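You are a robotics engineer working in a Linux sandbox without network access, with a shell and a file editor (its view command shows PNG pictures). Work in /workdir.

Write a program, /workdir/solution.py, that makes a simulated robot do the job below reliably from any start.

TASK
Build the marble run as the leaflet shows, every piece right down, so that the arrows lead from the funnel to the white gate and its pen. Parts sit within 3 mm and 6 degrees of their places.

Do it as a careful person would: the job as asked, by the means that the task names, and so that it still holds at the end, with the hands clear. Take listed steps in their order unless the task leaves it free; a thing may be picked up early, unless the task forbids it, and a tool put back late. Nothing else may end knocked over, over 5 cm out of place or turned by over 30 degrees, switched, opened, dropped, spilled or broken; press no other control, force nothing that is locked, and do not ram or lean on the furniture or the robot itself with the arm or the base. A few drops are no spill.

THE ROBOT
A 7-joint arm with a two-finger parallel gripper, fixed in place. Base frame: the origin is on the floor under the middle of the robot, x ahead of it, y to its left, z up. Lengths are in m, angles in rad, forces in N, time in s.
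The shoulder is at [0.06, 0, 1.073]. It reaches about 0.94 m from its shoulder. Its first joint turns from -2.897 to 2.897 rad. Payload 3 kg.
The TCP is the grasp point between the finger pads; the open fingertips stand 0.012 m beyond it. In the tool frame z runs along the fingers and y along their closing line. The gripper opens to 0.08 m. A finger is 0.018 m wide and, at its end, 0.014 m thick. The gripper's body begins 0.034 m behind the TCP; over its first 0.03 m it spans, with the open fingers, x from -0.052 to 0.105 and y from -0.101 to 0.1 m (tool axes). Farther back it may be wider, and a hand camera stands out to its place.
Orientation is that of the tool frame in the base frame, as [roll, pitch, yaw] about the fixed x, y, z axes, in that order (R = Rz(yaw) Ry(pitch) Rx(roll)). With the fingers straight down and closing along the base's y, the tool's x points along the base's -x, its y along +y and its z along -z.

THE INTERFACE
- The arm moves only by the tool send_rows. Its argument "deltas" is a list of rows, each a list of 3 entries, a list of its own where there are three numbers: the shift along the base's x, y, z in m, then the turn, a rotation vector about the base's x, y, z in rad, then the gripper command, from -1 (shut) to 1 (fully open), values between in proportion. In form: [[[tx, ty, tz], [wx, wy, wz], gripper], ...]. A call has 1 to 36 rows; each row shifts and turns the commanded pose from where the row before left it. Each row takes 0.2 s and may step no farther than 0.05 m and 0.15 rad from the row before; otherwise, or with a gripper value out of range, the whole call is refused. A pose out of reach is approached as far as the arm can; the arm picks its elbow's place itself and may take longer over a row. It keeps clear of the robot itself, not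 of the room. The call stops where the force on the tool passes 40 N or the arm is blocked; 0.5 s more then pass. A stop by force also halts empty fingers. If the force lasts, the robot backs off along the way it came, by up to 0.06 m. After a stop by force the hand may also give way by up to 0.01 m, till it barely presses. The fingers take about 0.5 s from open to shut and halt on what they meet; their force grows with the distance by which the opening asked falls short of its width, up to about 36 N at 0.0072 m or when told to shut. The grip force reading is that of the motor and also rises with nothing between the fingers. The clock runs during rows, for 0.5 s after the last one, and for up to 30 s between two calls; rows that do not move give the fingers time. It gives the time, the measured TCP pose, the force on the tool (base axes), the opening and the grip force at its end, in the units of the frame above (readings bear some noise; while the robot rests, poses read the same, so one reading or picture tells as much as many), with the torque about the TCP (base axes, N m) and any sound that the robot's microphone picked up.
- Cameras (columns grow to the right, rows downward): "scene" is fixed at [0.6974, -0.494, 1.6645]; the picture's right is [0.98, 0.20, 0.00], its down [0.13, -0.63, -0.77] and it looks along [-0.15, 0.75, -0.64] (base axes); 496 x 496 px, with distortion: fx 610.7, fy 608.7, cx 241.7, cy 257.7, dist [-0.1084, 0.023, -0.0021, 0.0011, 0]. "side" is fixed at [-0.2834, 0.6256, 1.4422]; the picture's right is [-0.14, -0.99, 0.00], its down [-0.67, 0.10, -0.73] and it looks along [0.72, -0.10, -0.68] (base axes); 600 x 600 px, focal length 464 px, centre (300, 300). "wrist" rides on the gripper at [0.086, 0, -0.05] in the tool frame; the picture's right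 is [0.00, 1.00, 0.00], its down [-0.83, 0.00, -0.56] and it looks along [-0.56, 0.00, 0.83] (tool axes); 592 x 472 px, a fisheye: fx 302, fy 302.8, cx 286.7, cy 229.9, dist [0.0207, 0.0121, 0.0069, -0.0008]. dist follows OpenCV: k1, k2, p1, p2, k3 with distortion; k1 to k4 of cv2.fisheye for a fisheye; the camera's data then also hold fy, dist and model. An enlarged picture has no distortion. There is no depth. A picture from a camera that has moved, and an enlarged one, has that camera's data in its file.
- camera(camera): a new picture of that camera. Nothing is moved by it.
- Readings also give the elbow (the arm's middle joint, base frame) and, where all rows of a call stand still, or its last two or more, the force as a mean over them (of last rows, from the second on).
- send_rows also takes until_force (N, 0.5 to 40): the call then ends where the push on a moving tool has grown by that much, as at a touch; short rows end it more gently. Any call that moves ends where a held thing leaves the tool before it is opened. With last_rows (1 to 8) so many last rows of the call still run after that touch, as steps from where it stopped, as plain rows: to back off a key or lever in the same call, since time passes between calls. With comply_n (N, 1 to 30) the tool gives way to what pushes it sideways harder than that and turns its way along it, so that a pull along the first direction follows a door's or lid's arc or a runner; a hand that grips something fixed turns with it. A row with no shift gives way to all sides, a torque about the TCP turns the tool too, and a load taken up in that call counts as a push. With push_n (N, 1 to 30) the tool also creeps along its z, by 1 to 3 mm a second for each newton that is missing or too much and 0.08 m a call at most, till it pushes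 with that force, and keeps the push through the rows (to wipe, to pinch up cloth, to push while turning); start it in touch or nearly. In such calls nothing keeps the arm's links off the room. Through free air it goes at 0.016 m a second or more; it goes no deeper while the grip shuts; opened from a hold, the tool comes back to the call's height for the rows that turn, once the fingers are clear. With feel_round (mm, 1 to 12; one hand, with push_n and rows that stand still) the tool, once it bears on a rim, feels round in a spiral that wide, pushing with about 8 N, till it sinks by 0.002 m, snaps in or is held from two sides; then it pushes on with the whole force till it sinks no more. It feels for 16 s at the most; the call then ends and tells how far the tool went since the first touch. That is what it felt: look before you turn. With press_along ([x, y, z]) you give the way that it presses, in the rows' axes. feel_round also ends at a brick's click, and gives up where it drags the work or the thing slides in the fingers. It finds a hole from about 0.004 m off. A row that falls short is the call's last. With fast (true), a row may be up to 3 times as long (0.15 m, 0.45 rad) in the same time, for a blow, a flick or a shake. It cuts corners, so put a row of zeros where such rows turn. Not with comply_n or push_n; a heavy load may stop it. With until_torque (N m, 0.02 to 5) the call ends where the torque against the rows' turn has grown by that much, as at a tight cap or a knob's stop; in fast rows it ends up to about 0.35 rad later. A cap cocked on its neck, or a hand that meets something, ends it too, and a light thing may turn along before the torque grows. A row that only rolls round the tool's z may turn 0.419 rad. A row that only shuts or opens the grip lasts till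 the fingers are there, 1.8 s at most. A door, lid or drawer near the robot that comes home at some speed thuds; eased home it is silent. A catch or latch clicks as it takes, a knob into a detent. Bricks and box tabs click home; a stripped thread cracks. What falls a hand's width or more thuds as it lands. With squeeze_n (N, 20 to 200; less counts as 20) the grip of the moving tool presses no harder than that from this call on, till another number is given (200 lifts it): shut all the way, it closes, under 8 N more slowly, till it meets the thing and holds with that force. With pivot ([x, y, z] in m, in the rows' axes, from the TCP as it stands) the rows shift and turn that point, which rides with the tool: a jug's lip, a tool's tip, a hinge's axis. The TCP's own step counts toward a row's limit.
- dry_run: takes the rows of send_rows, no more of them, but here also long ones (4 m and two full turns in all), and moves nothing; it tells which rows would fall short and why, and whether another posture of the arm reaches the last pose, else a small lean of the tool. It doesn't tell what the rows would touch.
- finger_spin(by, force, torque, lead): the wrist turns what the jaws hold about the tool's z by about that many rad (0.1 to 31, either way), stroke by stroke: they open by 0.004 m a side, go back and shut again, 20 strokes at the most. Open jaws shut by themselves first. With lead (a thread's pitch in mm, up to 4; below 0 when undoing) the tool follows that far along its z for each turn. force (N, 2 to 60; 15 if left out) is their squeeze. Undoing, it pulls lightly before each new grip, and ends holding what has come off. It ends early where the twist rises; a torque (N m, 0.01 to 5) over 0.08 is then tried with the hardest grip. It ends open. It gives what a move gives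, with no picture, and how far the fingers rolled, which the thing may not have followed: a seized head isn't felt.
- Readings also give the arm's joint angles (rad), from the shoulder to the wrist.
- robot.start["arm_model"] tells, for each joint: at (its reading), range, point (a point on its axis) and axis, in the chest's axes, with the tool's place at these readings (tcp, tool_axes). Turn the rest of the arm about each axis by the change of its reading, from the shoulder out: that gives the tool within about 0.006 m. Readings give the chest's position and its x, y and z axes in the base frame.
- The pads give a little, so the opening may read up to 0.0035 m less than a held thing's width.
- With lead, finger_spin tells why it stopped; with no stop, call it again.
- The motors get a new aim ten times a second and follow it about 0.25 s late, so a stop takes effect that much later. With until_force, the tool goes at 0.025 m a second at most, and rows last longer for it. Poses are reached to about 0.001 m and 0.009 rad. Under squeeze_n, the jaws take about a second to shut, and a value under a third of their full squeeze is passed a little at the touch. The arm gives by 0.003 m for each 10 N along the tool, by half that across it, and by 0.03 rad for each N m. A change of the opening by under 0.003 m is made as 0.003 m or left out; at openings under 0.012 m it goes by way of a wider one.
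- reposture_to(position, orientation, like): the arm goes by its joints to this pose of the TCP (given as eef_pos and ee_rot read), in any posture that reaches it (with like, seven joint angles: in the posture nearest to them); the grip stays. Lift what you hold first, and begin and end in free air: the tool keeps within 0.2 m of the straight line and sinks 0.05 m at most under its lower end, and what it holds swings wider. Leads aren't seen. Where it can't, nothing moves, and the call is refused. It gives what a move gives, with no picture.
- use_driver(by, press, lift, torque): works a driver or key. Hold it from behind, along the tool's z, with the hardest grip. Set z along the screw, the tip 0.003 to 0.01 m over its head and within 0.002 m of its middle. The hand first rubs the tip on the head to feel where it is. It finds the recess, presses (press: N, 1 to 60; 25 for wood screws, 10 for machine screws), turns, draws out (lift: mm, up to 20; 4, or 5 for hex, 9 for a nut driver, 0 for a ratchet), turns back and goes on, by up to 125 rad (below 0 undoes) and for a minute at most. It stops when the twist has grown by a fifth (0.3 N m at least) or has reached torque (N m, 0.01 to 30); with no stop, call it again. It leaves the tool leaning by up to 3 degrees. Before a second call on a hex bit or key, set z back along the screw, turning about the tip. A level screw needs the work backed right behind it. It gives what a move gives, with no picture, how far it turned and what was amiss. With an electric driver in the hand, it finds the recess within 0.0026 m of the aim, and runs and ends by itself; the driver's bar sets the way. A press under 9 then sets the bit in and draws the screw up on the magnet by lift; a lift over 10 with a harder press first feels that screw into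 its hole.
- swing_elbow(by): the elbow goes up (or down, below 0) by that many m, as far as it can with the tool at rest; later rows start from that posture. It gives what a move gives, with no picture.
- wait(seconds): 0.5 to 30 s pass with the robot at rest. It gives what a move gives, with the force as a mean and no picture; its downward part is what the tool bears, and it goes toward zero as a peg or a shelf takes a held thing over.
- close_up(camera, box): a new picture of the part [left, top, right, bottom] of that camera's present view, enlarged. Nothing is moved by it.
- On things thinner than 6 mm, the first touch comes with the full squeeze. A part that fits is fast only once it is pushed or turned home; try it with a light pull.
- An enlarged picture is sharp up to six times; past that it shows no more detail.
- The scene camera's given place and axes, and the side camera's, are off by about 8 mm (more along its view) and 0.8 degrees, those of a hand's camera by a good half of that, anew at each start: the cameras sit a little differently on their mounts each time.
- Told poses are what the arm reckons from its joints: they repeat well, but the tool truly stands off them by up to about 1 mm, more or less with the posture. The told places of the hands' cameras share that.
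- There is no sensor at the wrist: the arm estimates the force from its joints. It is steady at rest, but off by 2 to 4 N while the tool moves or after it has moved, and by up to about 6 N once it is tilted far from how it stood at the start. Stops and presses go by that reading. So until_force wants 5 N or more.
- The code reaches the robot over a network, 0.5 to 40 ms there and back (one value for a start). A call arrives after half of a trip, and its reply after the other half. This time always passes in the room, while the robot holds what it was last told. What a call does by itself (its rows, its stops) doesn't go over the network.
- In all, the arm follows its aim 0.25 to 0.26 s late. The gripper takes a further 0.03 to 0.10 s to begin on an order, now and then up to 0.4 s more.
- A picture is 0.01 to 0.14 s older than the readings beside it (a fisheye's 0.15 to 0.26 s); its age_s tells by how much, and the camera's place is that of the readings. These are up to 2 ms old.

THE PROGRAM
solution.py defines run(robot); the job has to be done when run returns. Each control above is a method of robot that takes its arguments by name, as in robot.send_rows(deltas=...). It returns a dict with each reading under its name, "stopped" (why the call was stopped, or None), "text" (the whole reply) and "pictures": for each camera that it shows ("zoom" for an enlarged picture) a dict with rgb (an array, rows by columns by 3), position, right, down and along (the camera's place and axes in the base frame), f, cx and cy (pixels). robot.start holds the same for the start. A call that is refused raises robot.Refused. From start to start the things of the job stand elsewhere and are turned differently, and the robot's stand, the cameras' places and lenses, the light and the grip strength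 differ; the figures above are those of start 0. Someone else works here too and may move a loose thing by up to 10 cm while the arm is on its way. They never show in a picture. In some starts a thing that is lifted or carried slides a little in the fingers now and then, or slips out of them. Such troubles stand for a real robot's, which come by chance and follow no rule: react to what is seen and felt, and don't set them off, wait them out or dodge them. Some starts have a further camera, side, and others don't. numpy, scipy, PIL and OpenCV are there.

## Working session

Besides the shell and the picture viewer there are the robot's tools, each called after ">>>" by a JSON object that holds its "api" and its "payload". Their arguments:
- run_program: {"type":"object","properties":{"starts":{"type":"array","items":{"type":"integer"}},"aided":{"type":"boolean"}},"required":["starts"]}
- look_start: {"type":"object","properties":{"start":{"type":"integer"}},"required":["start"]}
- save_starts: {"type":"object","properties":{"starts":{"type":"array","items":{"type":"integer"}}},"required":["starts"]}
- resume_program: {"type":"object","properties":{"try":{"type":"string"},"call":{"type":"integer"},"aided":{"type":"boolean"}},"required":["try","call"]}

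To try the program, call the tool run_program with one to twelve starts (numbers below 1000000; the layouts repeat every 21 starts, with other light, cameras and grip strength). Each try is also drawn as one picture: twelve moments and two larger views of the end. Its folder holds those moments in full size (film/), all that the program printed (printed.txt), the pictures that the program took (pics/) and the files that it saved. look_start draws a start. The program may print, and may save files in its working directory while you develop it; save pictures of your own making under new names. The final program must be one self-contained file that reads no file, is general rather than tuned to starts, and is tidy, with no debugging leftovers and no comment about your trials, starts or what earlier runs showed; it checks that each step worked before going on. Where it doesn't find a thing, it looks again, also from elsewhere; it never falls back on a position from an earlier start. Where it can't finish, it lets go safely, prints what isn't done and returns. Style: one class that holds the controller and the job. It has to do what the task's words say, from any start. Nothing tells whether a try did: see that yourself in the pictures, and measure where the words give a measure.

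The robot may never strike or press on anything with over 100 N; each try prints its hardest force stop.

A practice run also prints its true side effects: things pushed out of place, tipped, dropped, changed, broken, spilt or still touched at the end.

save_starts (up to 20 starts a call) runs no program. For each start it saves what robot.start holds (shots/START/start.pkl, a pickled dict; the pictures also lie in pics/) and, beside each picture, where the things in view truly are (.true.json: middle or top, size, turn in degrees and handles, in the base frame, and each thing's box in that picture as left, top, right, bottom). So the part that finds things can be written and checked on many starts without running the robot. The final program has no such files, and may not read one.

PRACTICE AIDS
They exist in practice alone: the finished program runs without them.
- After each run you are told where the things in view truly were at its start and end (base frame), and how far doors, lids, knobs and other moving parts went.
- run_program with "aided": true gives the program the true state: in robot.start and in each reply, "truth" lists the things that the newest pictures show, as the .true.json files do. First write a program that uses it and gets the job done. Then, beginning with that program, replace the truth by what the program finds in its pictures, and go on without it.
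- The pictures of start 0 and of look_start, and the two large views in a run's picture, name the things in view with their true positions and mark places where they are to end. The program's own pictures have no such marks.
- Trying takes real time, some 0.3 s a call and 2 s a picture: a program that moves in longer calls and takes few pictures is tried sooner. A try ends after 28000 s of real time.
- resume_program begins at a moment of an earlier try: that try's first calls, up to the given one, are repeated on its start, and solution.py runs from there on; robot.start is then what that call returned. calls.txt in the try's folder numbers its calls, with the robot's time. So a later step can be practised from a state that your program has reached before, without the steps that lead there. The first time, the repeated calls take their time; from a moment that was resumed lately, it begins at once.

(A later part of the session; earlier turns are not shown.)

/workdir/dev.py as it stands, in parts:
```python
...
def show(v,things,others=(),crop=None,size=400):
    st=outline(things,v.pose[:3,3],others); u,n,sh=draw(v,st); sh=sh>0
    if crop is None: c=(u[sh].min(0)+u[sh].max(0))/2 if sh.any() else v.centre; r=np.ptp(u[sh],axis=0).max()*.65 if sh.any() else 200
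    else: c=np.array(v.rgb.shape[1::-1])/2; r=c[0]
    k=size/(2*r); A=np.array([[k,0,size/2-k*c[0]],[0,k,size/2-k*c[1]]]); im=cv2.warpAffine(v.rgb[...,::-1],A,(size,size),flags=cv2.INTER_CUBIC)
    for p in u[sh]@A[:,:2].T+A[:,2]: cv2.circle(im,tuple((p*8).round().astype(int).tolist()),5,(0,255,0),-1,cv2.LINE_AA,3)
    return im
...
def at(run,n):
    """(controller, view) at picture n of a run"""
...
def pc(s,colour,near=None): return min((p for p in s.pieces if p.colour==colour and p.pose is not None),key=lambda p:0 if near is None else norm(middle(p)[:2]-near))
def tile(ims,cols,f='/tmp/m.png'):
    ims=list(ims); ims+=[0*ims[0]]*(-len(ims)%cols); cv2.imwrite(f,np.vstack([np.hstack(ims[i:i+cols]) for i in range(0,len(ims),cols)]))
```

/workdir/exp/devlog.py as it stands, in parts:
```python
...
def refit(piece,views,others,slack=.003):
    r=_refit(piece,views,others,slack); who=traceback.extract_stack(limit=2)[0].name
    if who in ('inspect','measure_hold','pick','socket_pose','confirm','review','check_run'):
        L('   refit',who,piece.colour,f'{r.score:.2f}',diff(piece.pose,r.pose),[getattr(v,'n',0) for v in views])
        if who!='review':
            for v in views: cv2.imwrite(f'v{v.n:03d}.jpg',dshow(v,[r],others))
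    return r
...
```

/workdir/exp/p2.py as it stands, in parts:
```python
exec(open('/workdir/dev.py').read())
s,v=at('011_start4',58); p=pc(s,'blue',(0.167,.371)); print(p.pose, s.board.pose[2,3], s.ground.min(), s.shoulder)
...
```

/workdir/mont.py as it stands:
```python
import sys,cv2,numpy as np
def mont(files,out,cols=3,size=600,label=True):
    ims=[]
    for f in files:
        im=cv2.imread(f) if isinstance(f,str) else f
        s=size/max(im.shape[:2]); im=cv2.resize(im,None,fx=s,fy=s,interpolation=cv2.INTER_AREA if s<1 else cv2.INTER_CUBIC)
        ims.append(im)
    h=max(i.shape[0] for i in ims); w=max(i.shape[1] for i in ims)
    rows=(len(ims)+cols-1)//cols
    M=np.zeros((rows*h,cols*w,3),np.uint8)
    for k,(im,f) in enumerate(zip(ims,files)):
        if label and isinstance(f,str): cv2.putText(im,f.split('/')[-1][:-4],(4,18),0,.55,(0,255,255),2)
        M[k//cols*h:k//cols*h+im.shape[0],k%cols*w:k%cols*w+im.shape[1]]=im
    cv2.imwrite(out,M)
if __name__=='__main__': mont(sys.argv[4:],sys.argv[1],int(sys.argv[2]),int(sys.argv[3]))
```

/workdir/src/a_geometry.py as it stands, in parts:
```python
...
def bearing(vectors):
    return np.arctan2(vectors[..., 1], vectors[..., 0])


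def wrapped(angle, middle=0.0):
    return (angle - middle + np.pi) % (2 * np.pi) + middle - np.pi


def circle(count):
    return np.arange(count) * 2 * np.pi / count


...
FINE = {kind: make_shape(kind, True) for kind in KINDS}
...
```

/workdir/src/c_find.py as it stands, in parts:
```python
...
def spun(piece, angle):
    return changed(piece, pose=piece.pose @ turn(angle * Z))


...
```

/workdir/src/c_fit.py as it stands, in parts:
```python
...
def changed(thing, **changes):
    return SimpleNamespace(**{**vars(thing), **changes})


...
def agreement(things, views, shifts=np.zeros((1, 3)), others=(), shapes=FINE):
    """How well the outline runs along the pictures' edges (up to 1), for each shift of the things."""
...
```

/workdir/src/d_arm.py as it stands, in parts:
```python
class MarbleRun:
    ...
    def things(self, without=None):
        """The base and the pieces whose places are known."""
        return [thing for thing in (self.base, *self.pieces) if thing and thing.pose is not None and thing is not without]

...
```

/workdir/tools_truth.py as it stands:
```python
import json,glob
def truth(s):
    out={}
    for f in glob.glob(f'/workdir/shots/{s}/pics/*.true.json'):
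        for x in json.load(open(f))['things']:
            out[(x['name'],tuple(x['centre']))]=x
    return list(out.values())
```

View /workdir/runs/011_start15/film.png

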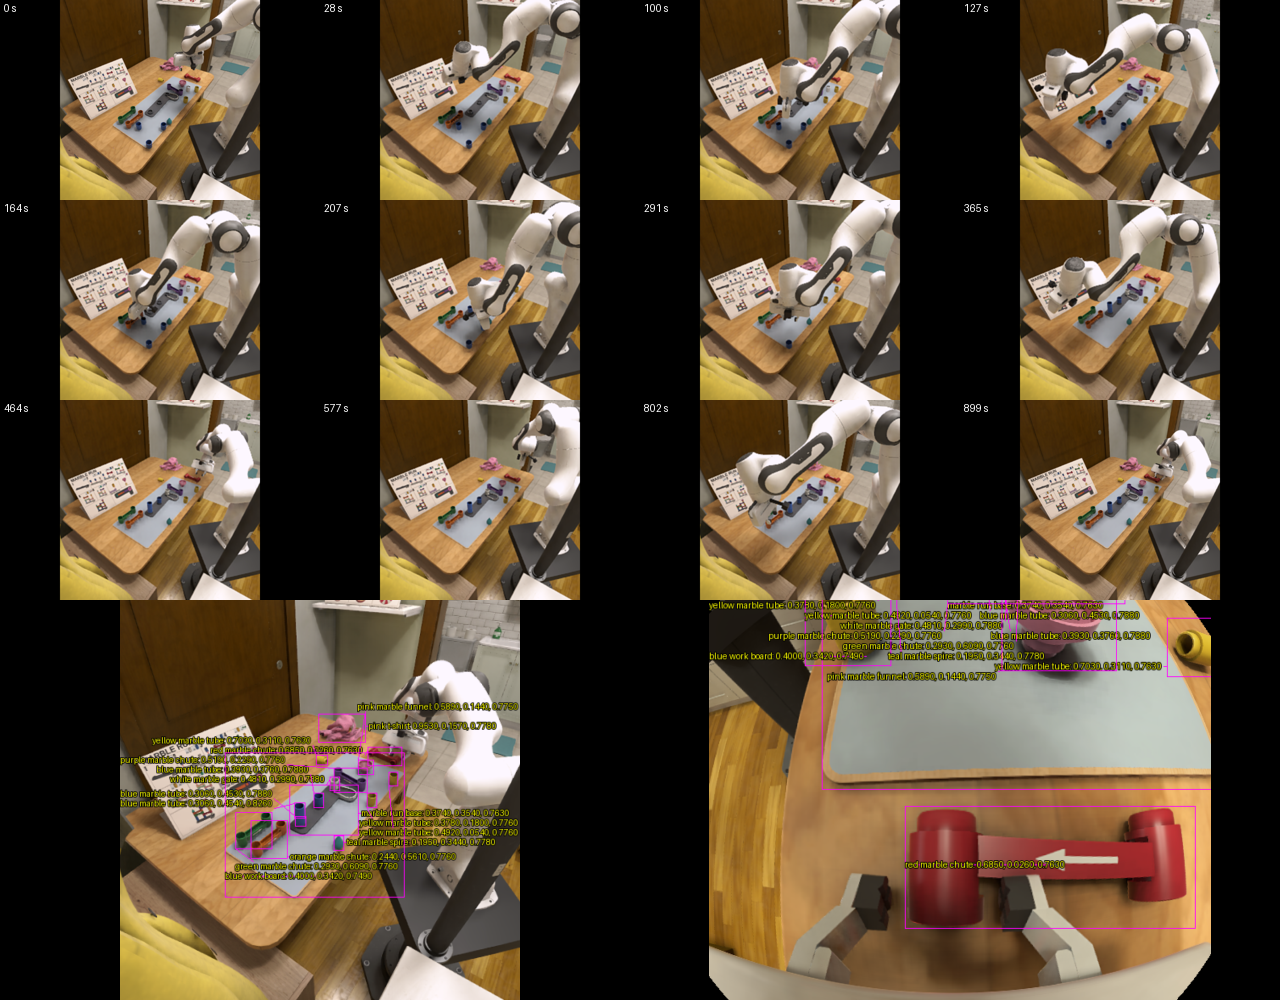

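```bash
cd /workdir && cat > exp/g1.py <<'E'
exec(open('/workdir/dev.py').read())
import re
g=FINE['gate']; m=g.strokes.mean(0)
k=(abs(m[:,2]-.024)<.0115)&(abs(bearing(m)+np.pi/2)<np.radians(38))
WINDOW={'gate':changed(g,strokes=g.strokes[:,k],one=g.one[k],other=g.other[k],sharp=g.sharp[k])}
ims=[]
for run in sys.argv[1:]:
    seen=set()
    for l in open(f'runs/{run}/log.txt'):
        r=re.search(r'refit (inspect|confirm) (\w+) .*\[(\d+), (\d+)\]',l)
        if not r or r[3] in seen: continue
        seen.add(r[3])
        if r[2] not in('white','red','green','orange','purple'): continue
        V=[at(run,int(n))[1] for n in (r[3],r[4])]
        try: s,_=at(run,int(r[4])+1); p=pc(s,r[2])
        except Exception: continue
        o=s.things(p)
        if r[2]=='white':
            A=circle(120); sc=np.array([agreement([spun(p,a)],V,others=o,shapes=WINDOW)[0] for a in A])
            pk=[i for i in np.argsort(-sc) if sc[i]>=max(sc[i-1],sc[(i+1)%120])][:4]
            print(run,r[1],[(round(np.degrees(wrapped(A[i]))),round(sc[i],2)) for i in pk])
            ims+=[show(v,[spun(p,A[pk[0]])],o,size=200) for v in V]
        elif len(seen)<14:
            print('  ',r[1],r[2],round(refit(p,V,o).score,2),round(refit(spun(p,np.pi),V,o).score,2))
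tile(ims,6)
E
export OMP_NUM_THREADS=1 OPENBLAS_NUM_THREADS=1; python exp/g1.py 011_start1 011_start4 011_start15 009_start1 | sed 's/np.float64//g'
```

```text
Traceback (most recent call last):
  File "/workdir/exp/g1.py", line 19, in <module>
    A=circle(120); sc=np.array([agreement([spun(p,a)],V,others=o,shapes=WINDOW)[0] for a in A])
                                ~~~~~~~~~^^^^^^^^^^^^^^^^^^^^^^^^^^^^^^^^^^^^^^
  File "/workdir/solution.py", line 416, in agreement
    pixels, normals, lengths = draw(view, outline(things, view.pose[:3, 3], others, shapes))
                                          ~~~~~~~^^^^^^^^^^^^^^^^^^^^^^^^^^^^^^^^^^^^^^^^^^
  File "/workdir/solution.py", line 386, in outline
    shape, pose = shapes[thing.kind], sized(thing)
                  ~~~~~~^^^^^^^^^^^^
KeyError: 'base'
```

View /tmp/m.png

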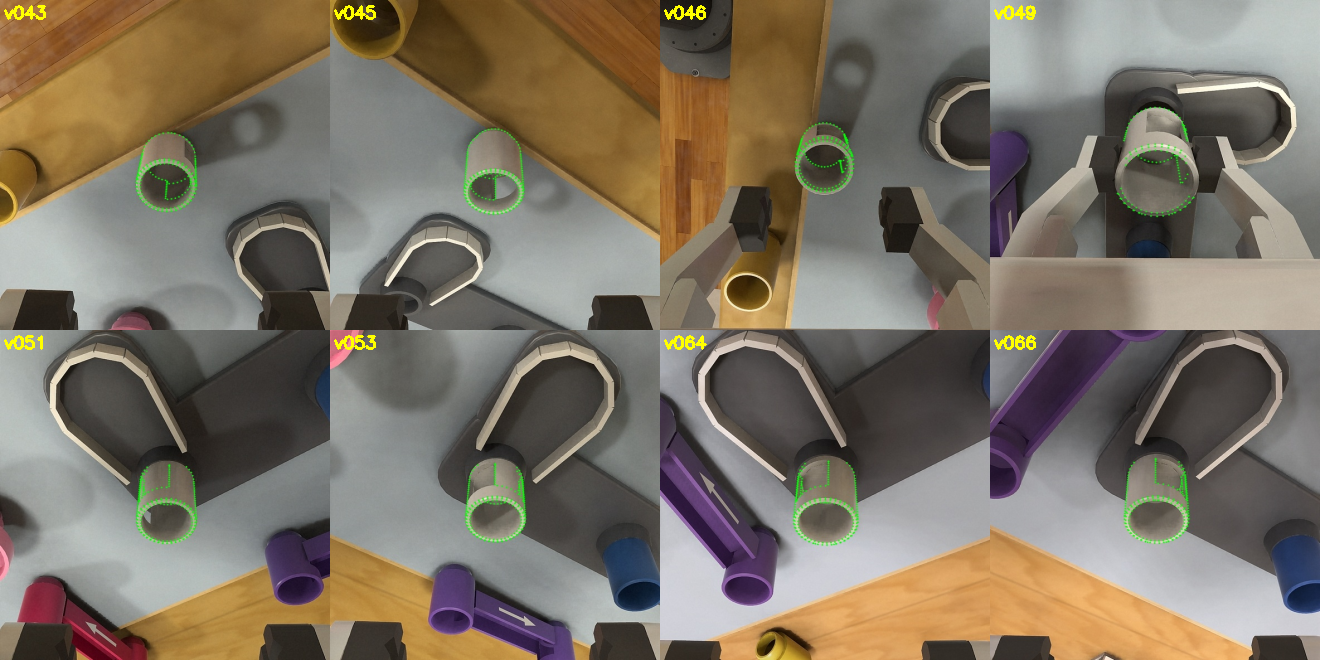

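```bash
cd /workdir && sed -i "s/WINDOW={'gate'/WINDOW={**FINE,'gate'/" exp/g1.py; export OMP_NUM_THREADS=1 OPENBLAS_NUM_THREADS=1; python exp/g1.py 011_start1 011_start4 011_start15 009_start1 2>&1| sed 's/np.float64//g' | tail -40
```

```text
011_start1 inspect [(0, (0.69)), (6, (0.46)), (-75, (0.45)), (15, (0.4))]
011_start1 confirm [(0, (0.7)), (-6, (0.54)), (75, (0.45)), (-75, (0.39))]
   inspect red 0.69 0.51
   confirm red 0.8 0.55
   inspect green 0.77 0.52
   inspect green 0.68 0.51
   inspect green 0.78 0.5
011_start4 inspect [(75, (0.65)), (66, (0.54)), (102, (0.41)), (90, (0.41))]
011_start4 confirm [(75, (0.59)), (69, (0.5)), (90, (0.37)), (-75, (0.36))]
011_start15 inspect [(0, (0.66)), (9, (0.49)), (75, (0.46)), (-24, (0.42))]
011_start15 confirm [(0, (0.57)), (75, (0.39)), (-75, (0.38)), (-147, (0.33))]
   inspect red 0.75 0.5
   inspect red 0.75 0.49
   inspect red 0.76 0.44
   inspect red 0.76 0.48
009_start1 inspect [(69, (0.54)), (60, (0.45)), (-75, (0.33)), (-81, (0.33))]
009_start1 inspect [(0, (0.82)), (108, (0.66)), (-168, (0.64)), (114, (0.64))]
009_start1 inspect [(0, (0.85)), (150, (0.82)), (-81, (0.78)), (-75, (0.77))]
009_start1 inspect [(0, (0.85)), (156, (0.81)), (150, (0.81)), (-75, (0.76))]
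```

View /tmp/m.png

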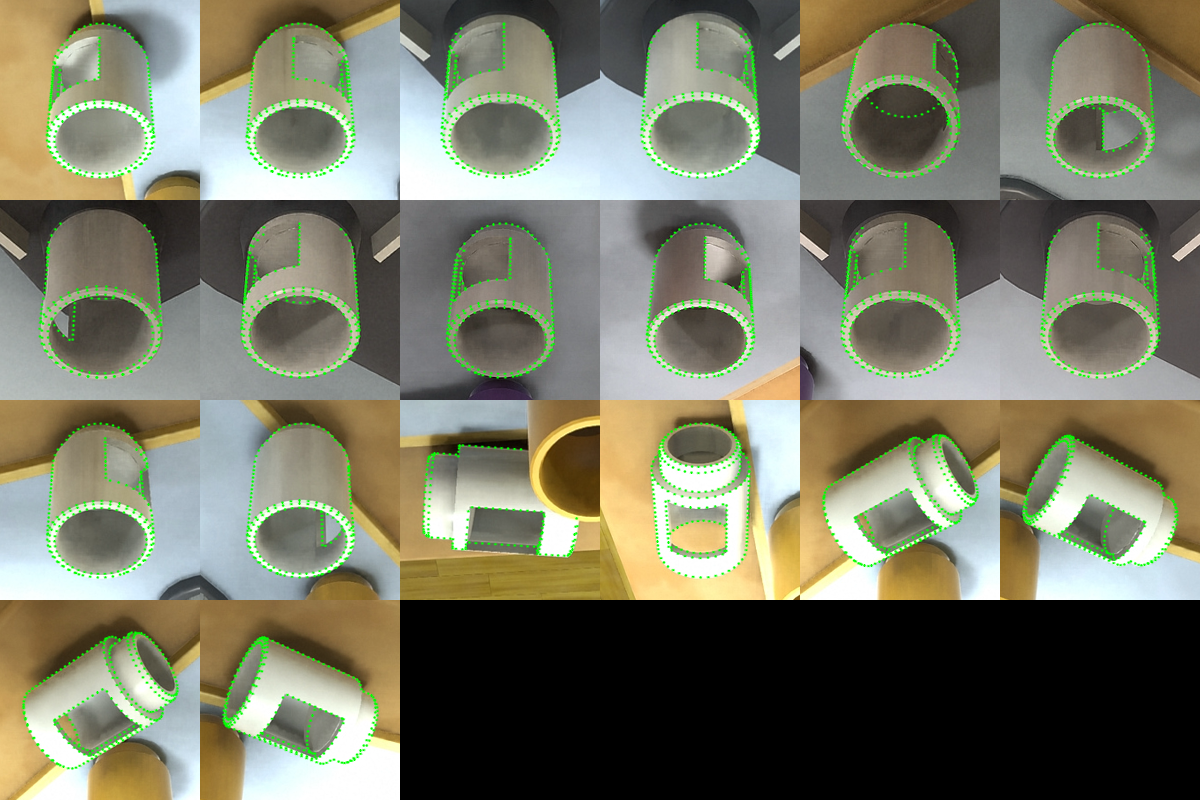

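```bash
cd /workdir && grep -h -B1 "socket_pose" runs/011_start1/log.txt runs/011_start15/log.txt | grep -v '^--' | cut -c7-75 | sed 's/refit socket_pose/  S/' | paste -sd' ' | sed 's/track True/\nT/g' | tr -s ' '; grep -h "measure_hold" runs/011_start1/log.txt | awk 'NR%3==1' | cut -c28-90 | paste - - ; grep -c swing runs/011_start*/calls.txt; grep -m3 -A1 swing runs/011_start15/calls.txt | cut -c1-250
```

```text
 
T (0.2 0.2 -0.1)(-0.1 0.0 -0.1) 0.81 S blue 0.79 (0.0 -0.6 -0.2)(-0.3 -0.1 -0.1) [59] 
T (-0.1 0.1 0.9)(-0.1 0.0 -0.0) 0.39 S blue 0.71 (-0.3 -0.5 -0.5)(0.7 -0.5 0.5) [71] S white 0.78 (-0.3 0.0 -0.4)(0.2 -0.6 -0.7) [71] 
T (0.2 -0.0 -0.0)(0.1 0.0 0.2) 0.34 S blue 0.79 (0.9 -0.2 0.1)(-0.5 -0.6 -4.3) [83] S red -0.06 (0.0 0.0 0.0)(0.0 0.0 0.0) [83] SETBACK the red chute isn't where it was built in pic 84 ['<module>', 
T (0.4 -0.0 -0.4)(-0.2 0.2 0.0) 0.55 S blue 0.00 (0.0 0.0 0.0)(0.0 0.0 0.0) [98] SETBACK the blue tube isn't where it was built in pic 99 ['<module>', 
T (0.5 -0.1 -0.2)(0.1 0.0 0.1) 0.29 S blue 0.72 (-0.4 -0.4 -0.1)(-0.6 -0.8 0.8) [126] S red 0.80 (0.1 -0.2 0.3)(0.4 -0.9 0.2) [126] 
T (-0.5 -0.8 0.9)(-0.1 0.0 -0.0) 0.55 S red 0.72 (-0.1 0.0 -0.5)(-0.2 0.2 0.2) [138] 
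T (0.4 0.0 1.2)(-0.1 0.1 -0.0) 0.32 S green 0.73 (0.0 -0.0 0.8)(0.5 0.1 -0.4) [150] S green 0.73 (0.0 -0.0 0.8)(0.5 0.1 -0.4) [150] 
T (-0.1 -0.4 0.5)(0.0 -0.0 0.1) 0.69 S yellow 0.81 (-0.3 0.1 0.4)(0.2 -0.3 -0.9) [162] 
T (1.0 0.5 -0.5)(-0.0 -0.1 0.3) 0.65 S orange 0.78 (-0.0 0.2 -0.1)(0.1 0.0 0.1) [174] 
T (-0.2 0.0 -0.5)(-0.1 0.0 0.1) 0.37 S orange 0.73 (0.3 -0.2 0.1)(-0.3 -1.4 0.8) [186] S yellow 0.64 (0.3 -0.0 0.1)(0.6 -1.4 0.3) [186] 
T (0.6 0.3 -0.2)(0.0 -0.1 0.0) 0.69 S purple 0.83 (-0.3 0.1 -0.5)(0.0 0.1 0.1) [198] 
T (0.7 0.7 -1.7)(-0.0 -0.1 0.1) 0.59 S yellow 0.80 (-0.4 -0.4 1.0)(-0.9 -0.4 -2.9) [210 
T (-0.1 0.2 -0.2)(0.1 -0.1 0.2) 0.76 S blue 0.82 (-0.5 -1.0 -0.7)(-0.2 0.2 0.7) [72]
blue 0.87 (-0.6 -0.1 0.5)(0.0 0.4 3.3) [23]	 blue 0.87 (0.2 -0.3 -0.0)(-0.0 0.1 5.2) [25]
 blue 0.88 (-0.0 -0.2 0.1)(-0.4 0.1 -0.8) [35]	 blue 0.85 (0.0 0.5 0.2)(0.1 0.0 -5.0) [37]
 white 0.72 (-0.9 -0.1 0.3)(-0.4 0.9 -1.6) [47]	 white 0.57 (0.0 0.1 -0.3)(-1.6 -0.6 0.8) [49]
 blue 0.89 (0.8 1.2 -0.0)(0.3 -0.4 -6.0) [59]	 blue 0.88 (0.6 -0.0 -0.2)(0.0 -0.0 -2.1) [61]
 red 0.76 (-0.1 -0.4 0.9)(0.2 0.2 0.1) [71]	 red 0.76 (-0.2 0.2 0.2)(0.2 -0.1 0.1) [73]
 green 0.81 (0.1 0.3 0.1)(0.1 -0.0 -0.1) [83]	 green 0.82 (0.6 0.5 -0.0)(0.1 -0.1 0.1) [98]
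 green 0.76 (-0.5 -0.4 -0.0)(-0.4 0.2 0.3) [126]	 green 0.75 (-0.2 0.3 0.3)(-0.2 0.2 0.2) [128]
 yellow 0.86 (-0.4 -0.7 0.3)(-0.2 0.3 -0.6) [138]	 yellow 0.86 (0.4 0.1 0.0)(0.0 -0.2 -2.8) [140]
 orange 0.48 (0.2 -0.1 0.6)(-0.6 -0.1 0.2) [150]	 orange 0.78 (-0.1 0.1 0.0)(0.5 0.2 0.0) [152]
 yellow 0.78 (0.5 0.3 0.8)(-0.1 0.0 -1.5) [162]	 yellow 0.83 (0.0 0.6 -0.1)(0.0 0.0 1.2) [164]
 teal 0.89 (1.1 -0.7 0.2)(0.2 0.1 3.8) [174]	 teal 0.88 (-0.3 -0.2 0.4)(0.0 0.2 0.0) [176]
 purple 0.71 (-0.2 -0.3 0.1)(-0.0 0.1 -0.3) [186]	 purple 0.77 (-0.1 -0.6 0.5)(-0.1 -0.2 -0.2) [188]
 yellow 0.86 (-0.2 0.1 0.8)(-0.0 0.0 1.8) [198]	 yellow 0.84 (-0.4 0.1 0.1)(0.0 0.2 1.0) [200]
 pink 0.81 (-0.8 -0.4 0.9)(-0.1 0.1 0.0) [210]	 pink 0.80 (-0.1 0.1 -0.1)(0.1 0.0 -0.6) [212]
runs/011_start1/calls.txt:38
runs/011_start15/calls.txt:56
runs/011_start4/calls.txt:11
25 53.3 s swing_elbow
26 57.6 s send_rows
--
46 111.7 s swing_elbow
47 117.8 s send_rows
--
55 128.3 s swing_elbow
56 135.2 s send_rows
```

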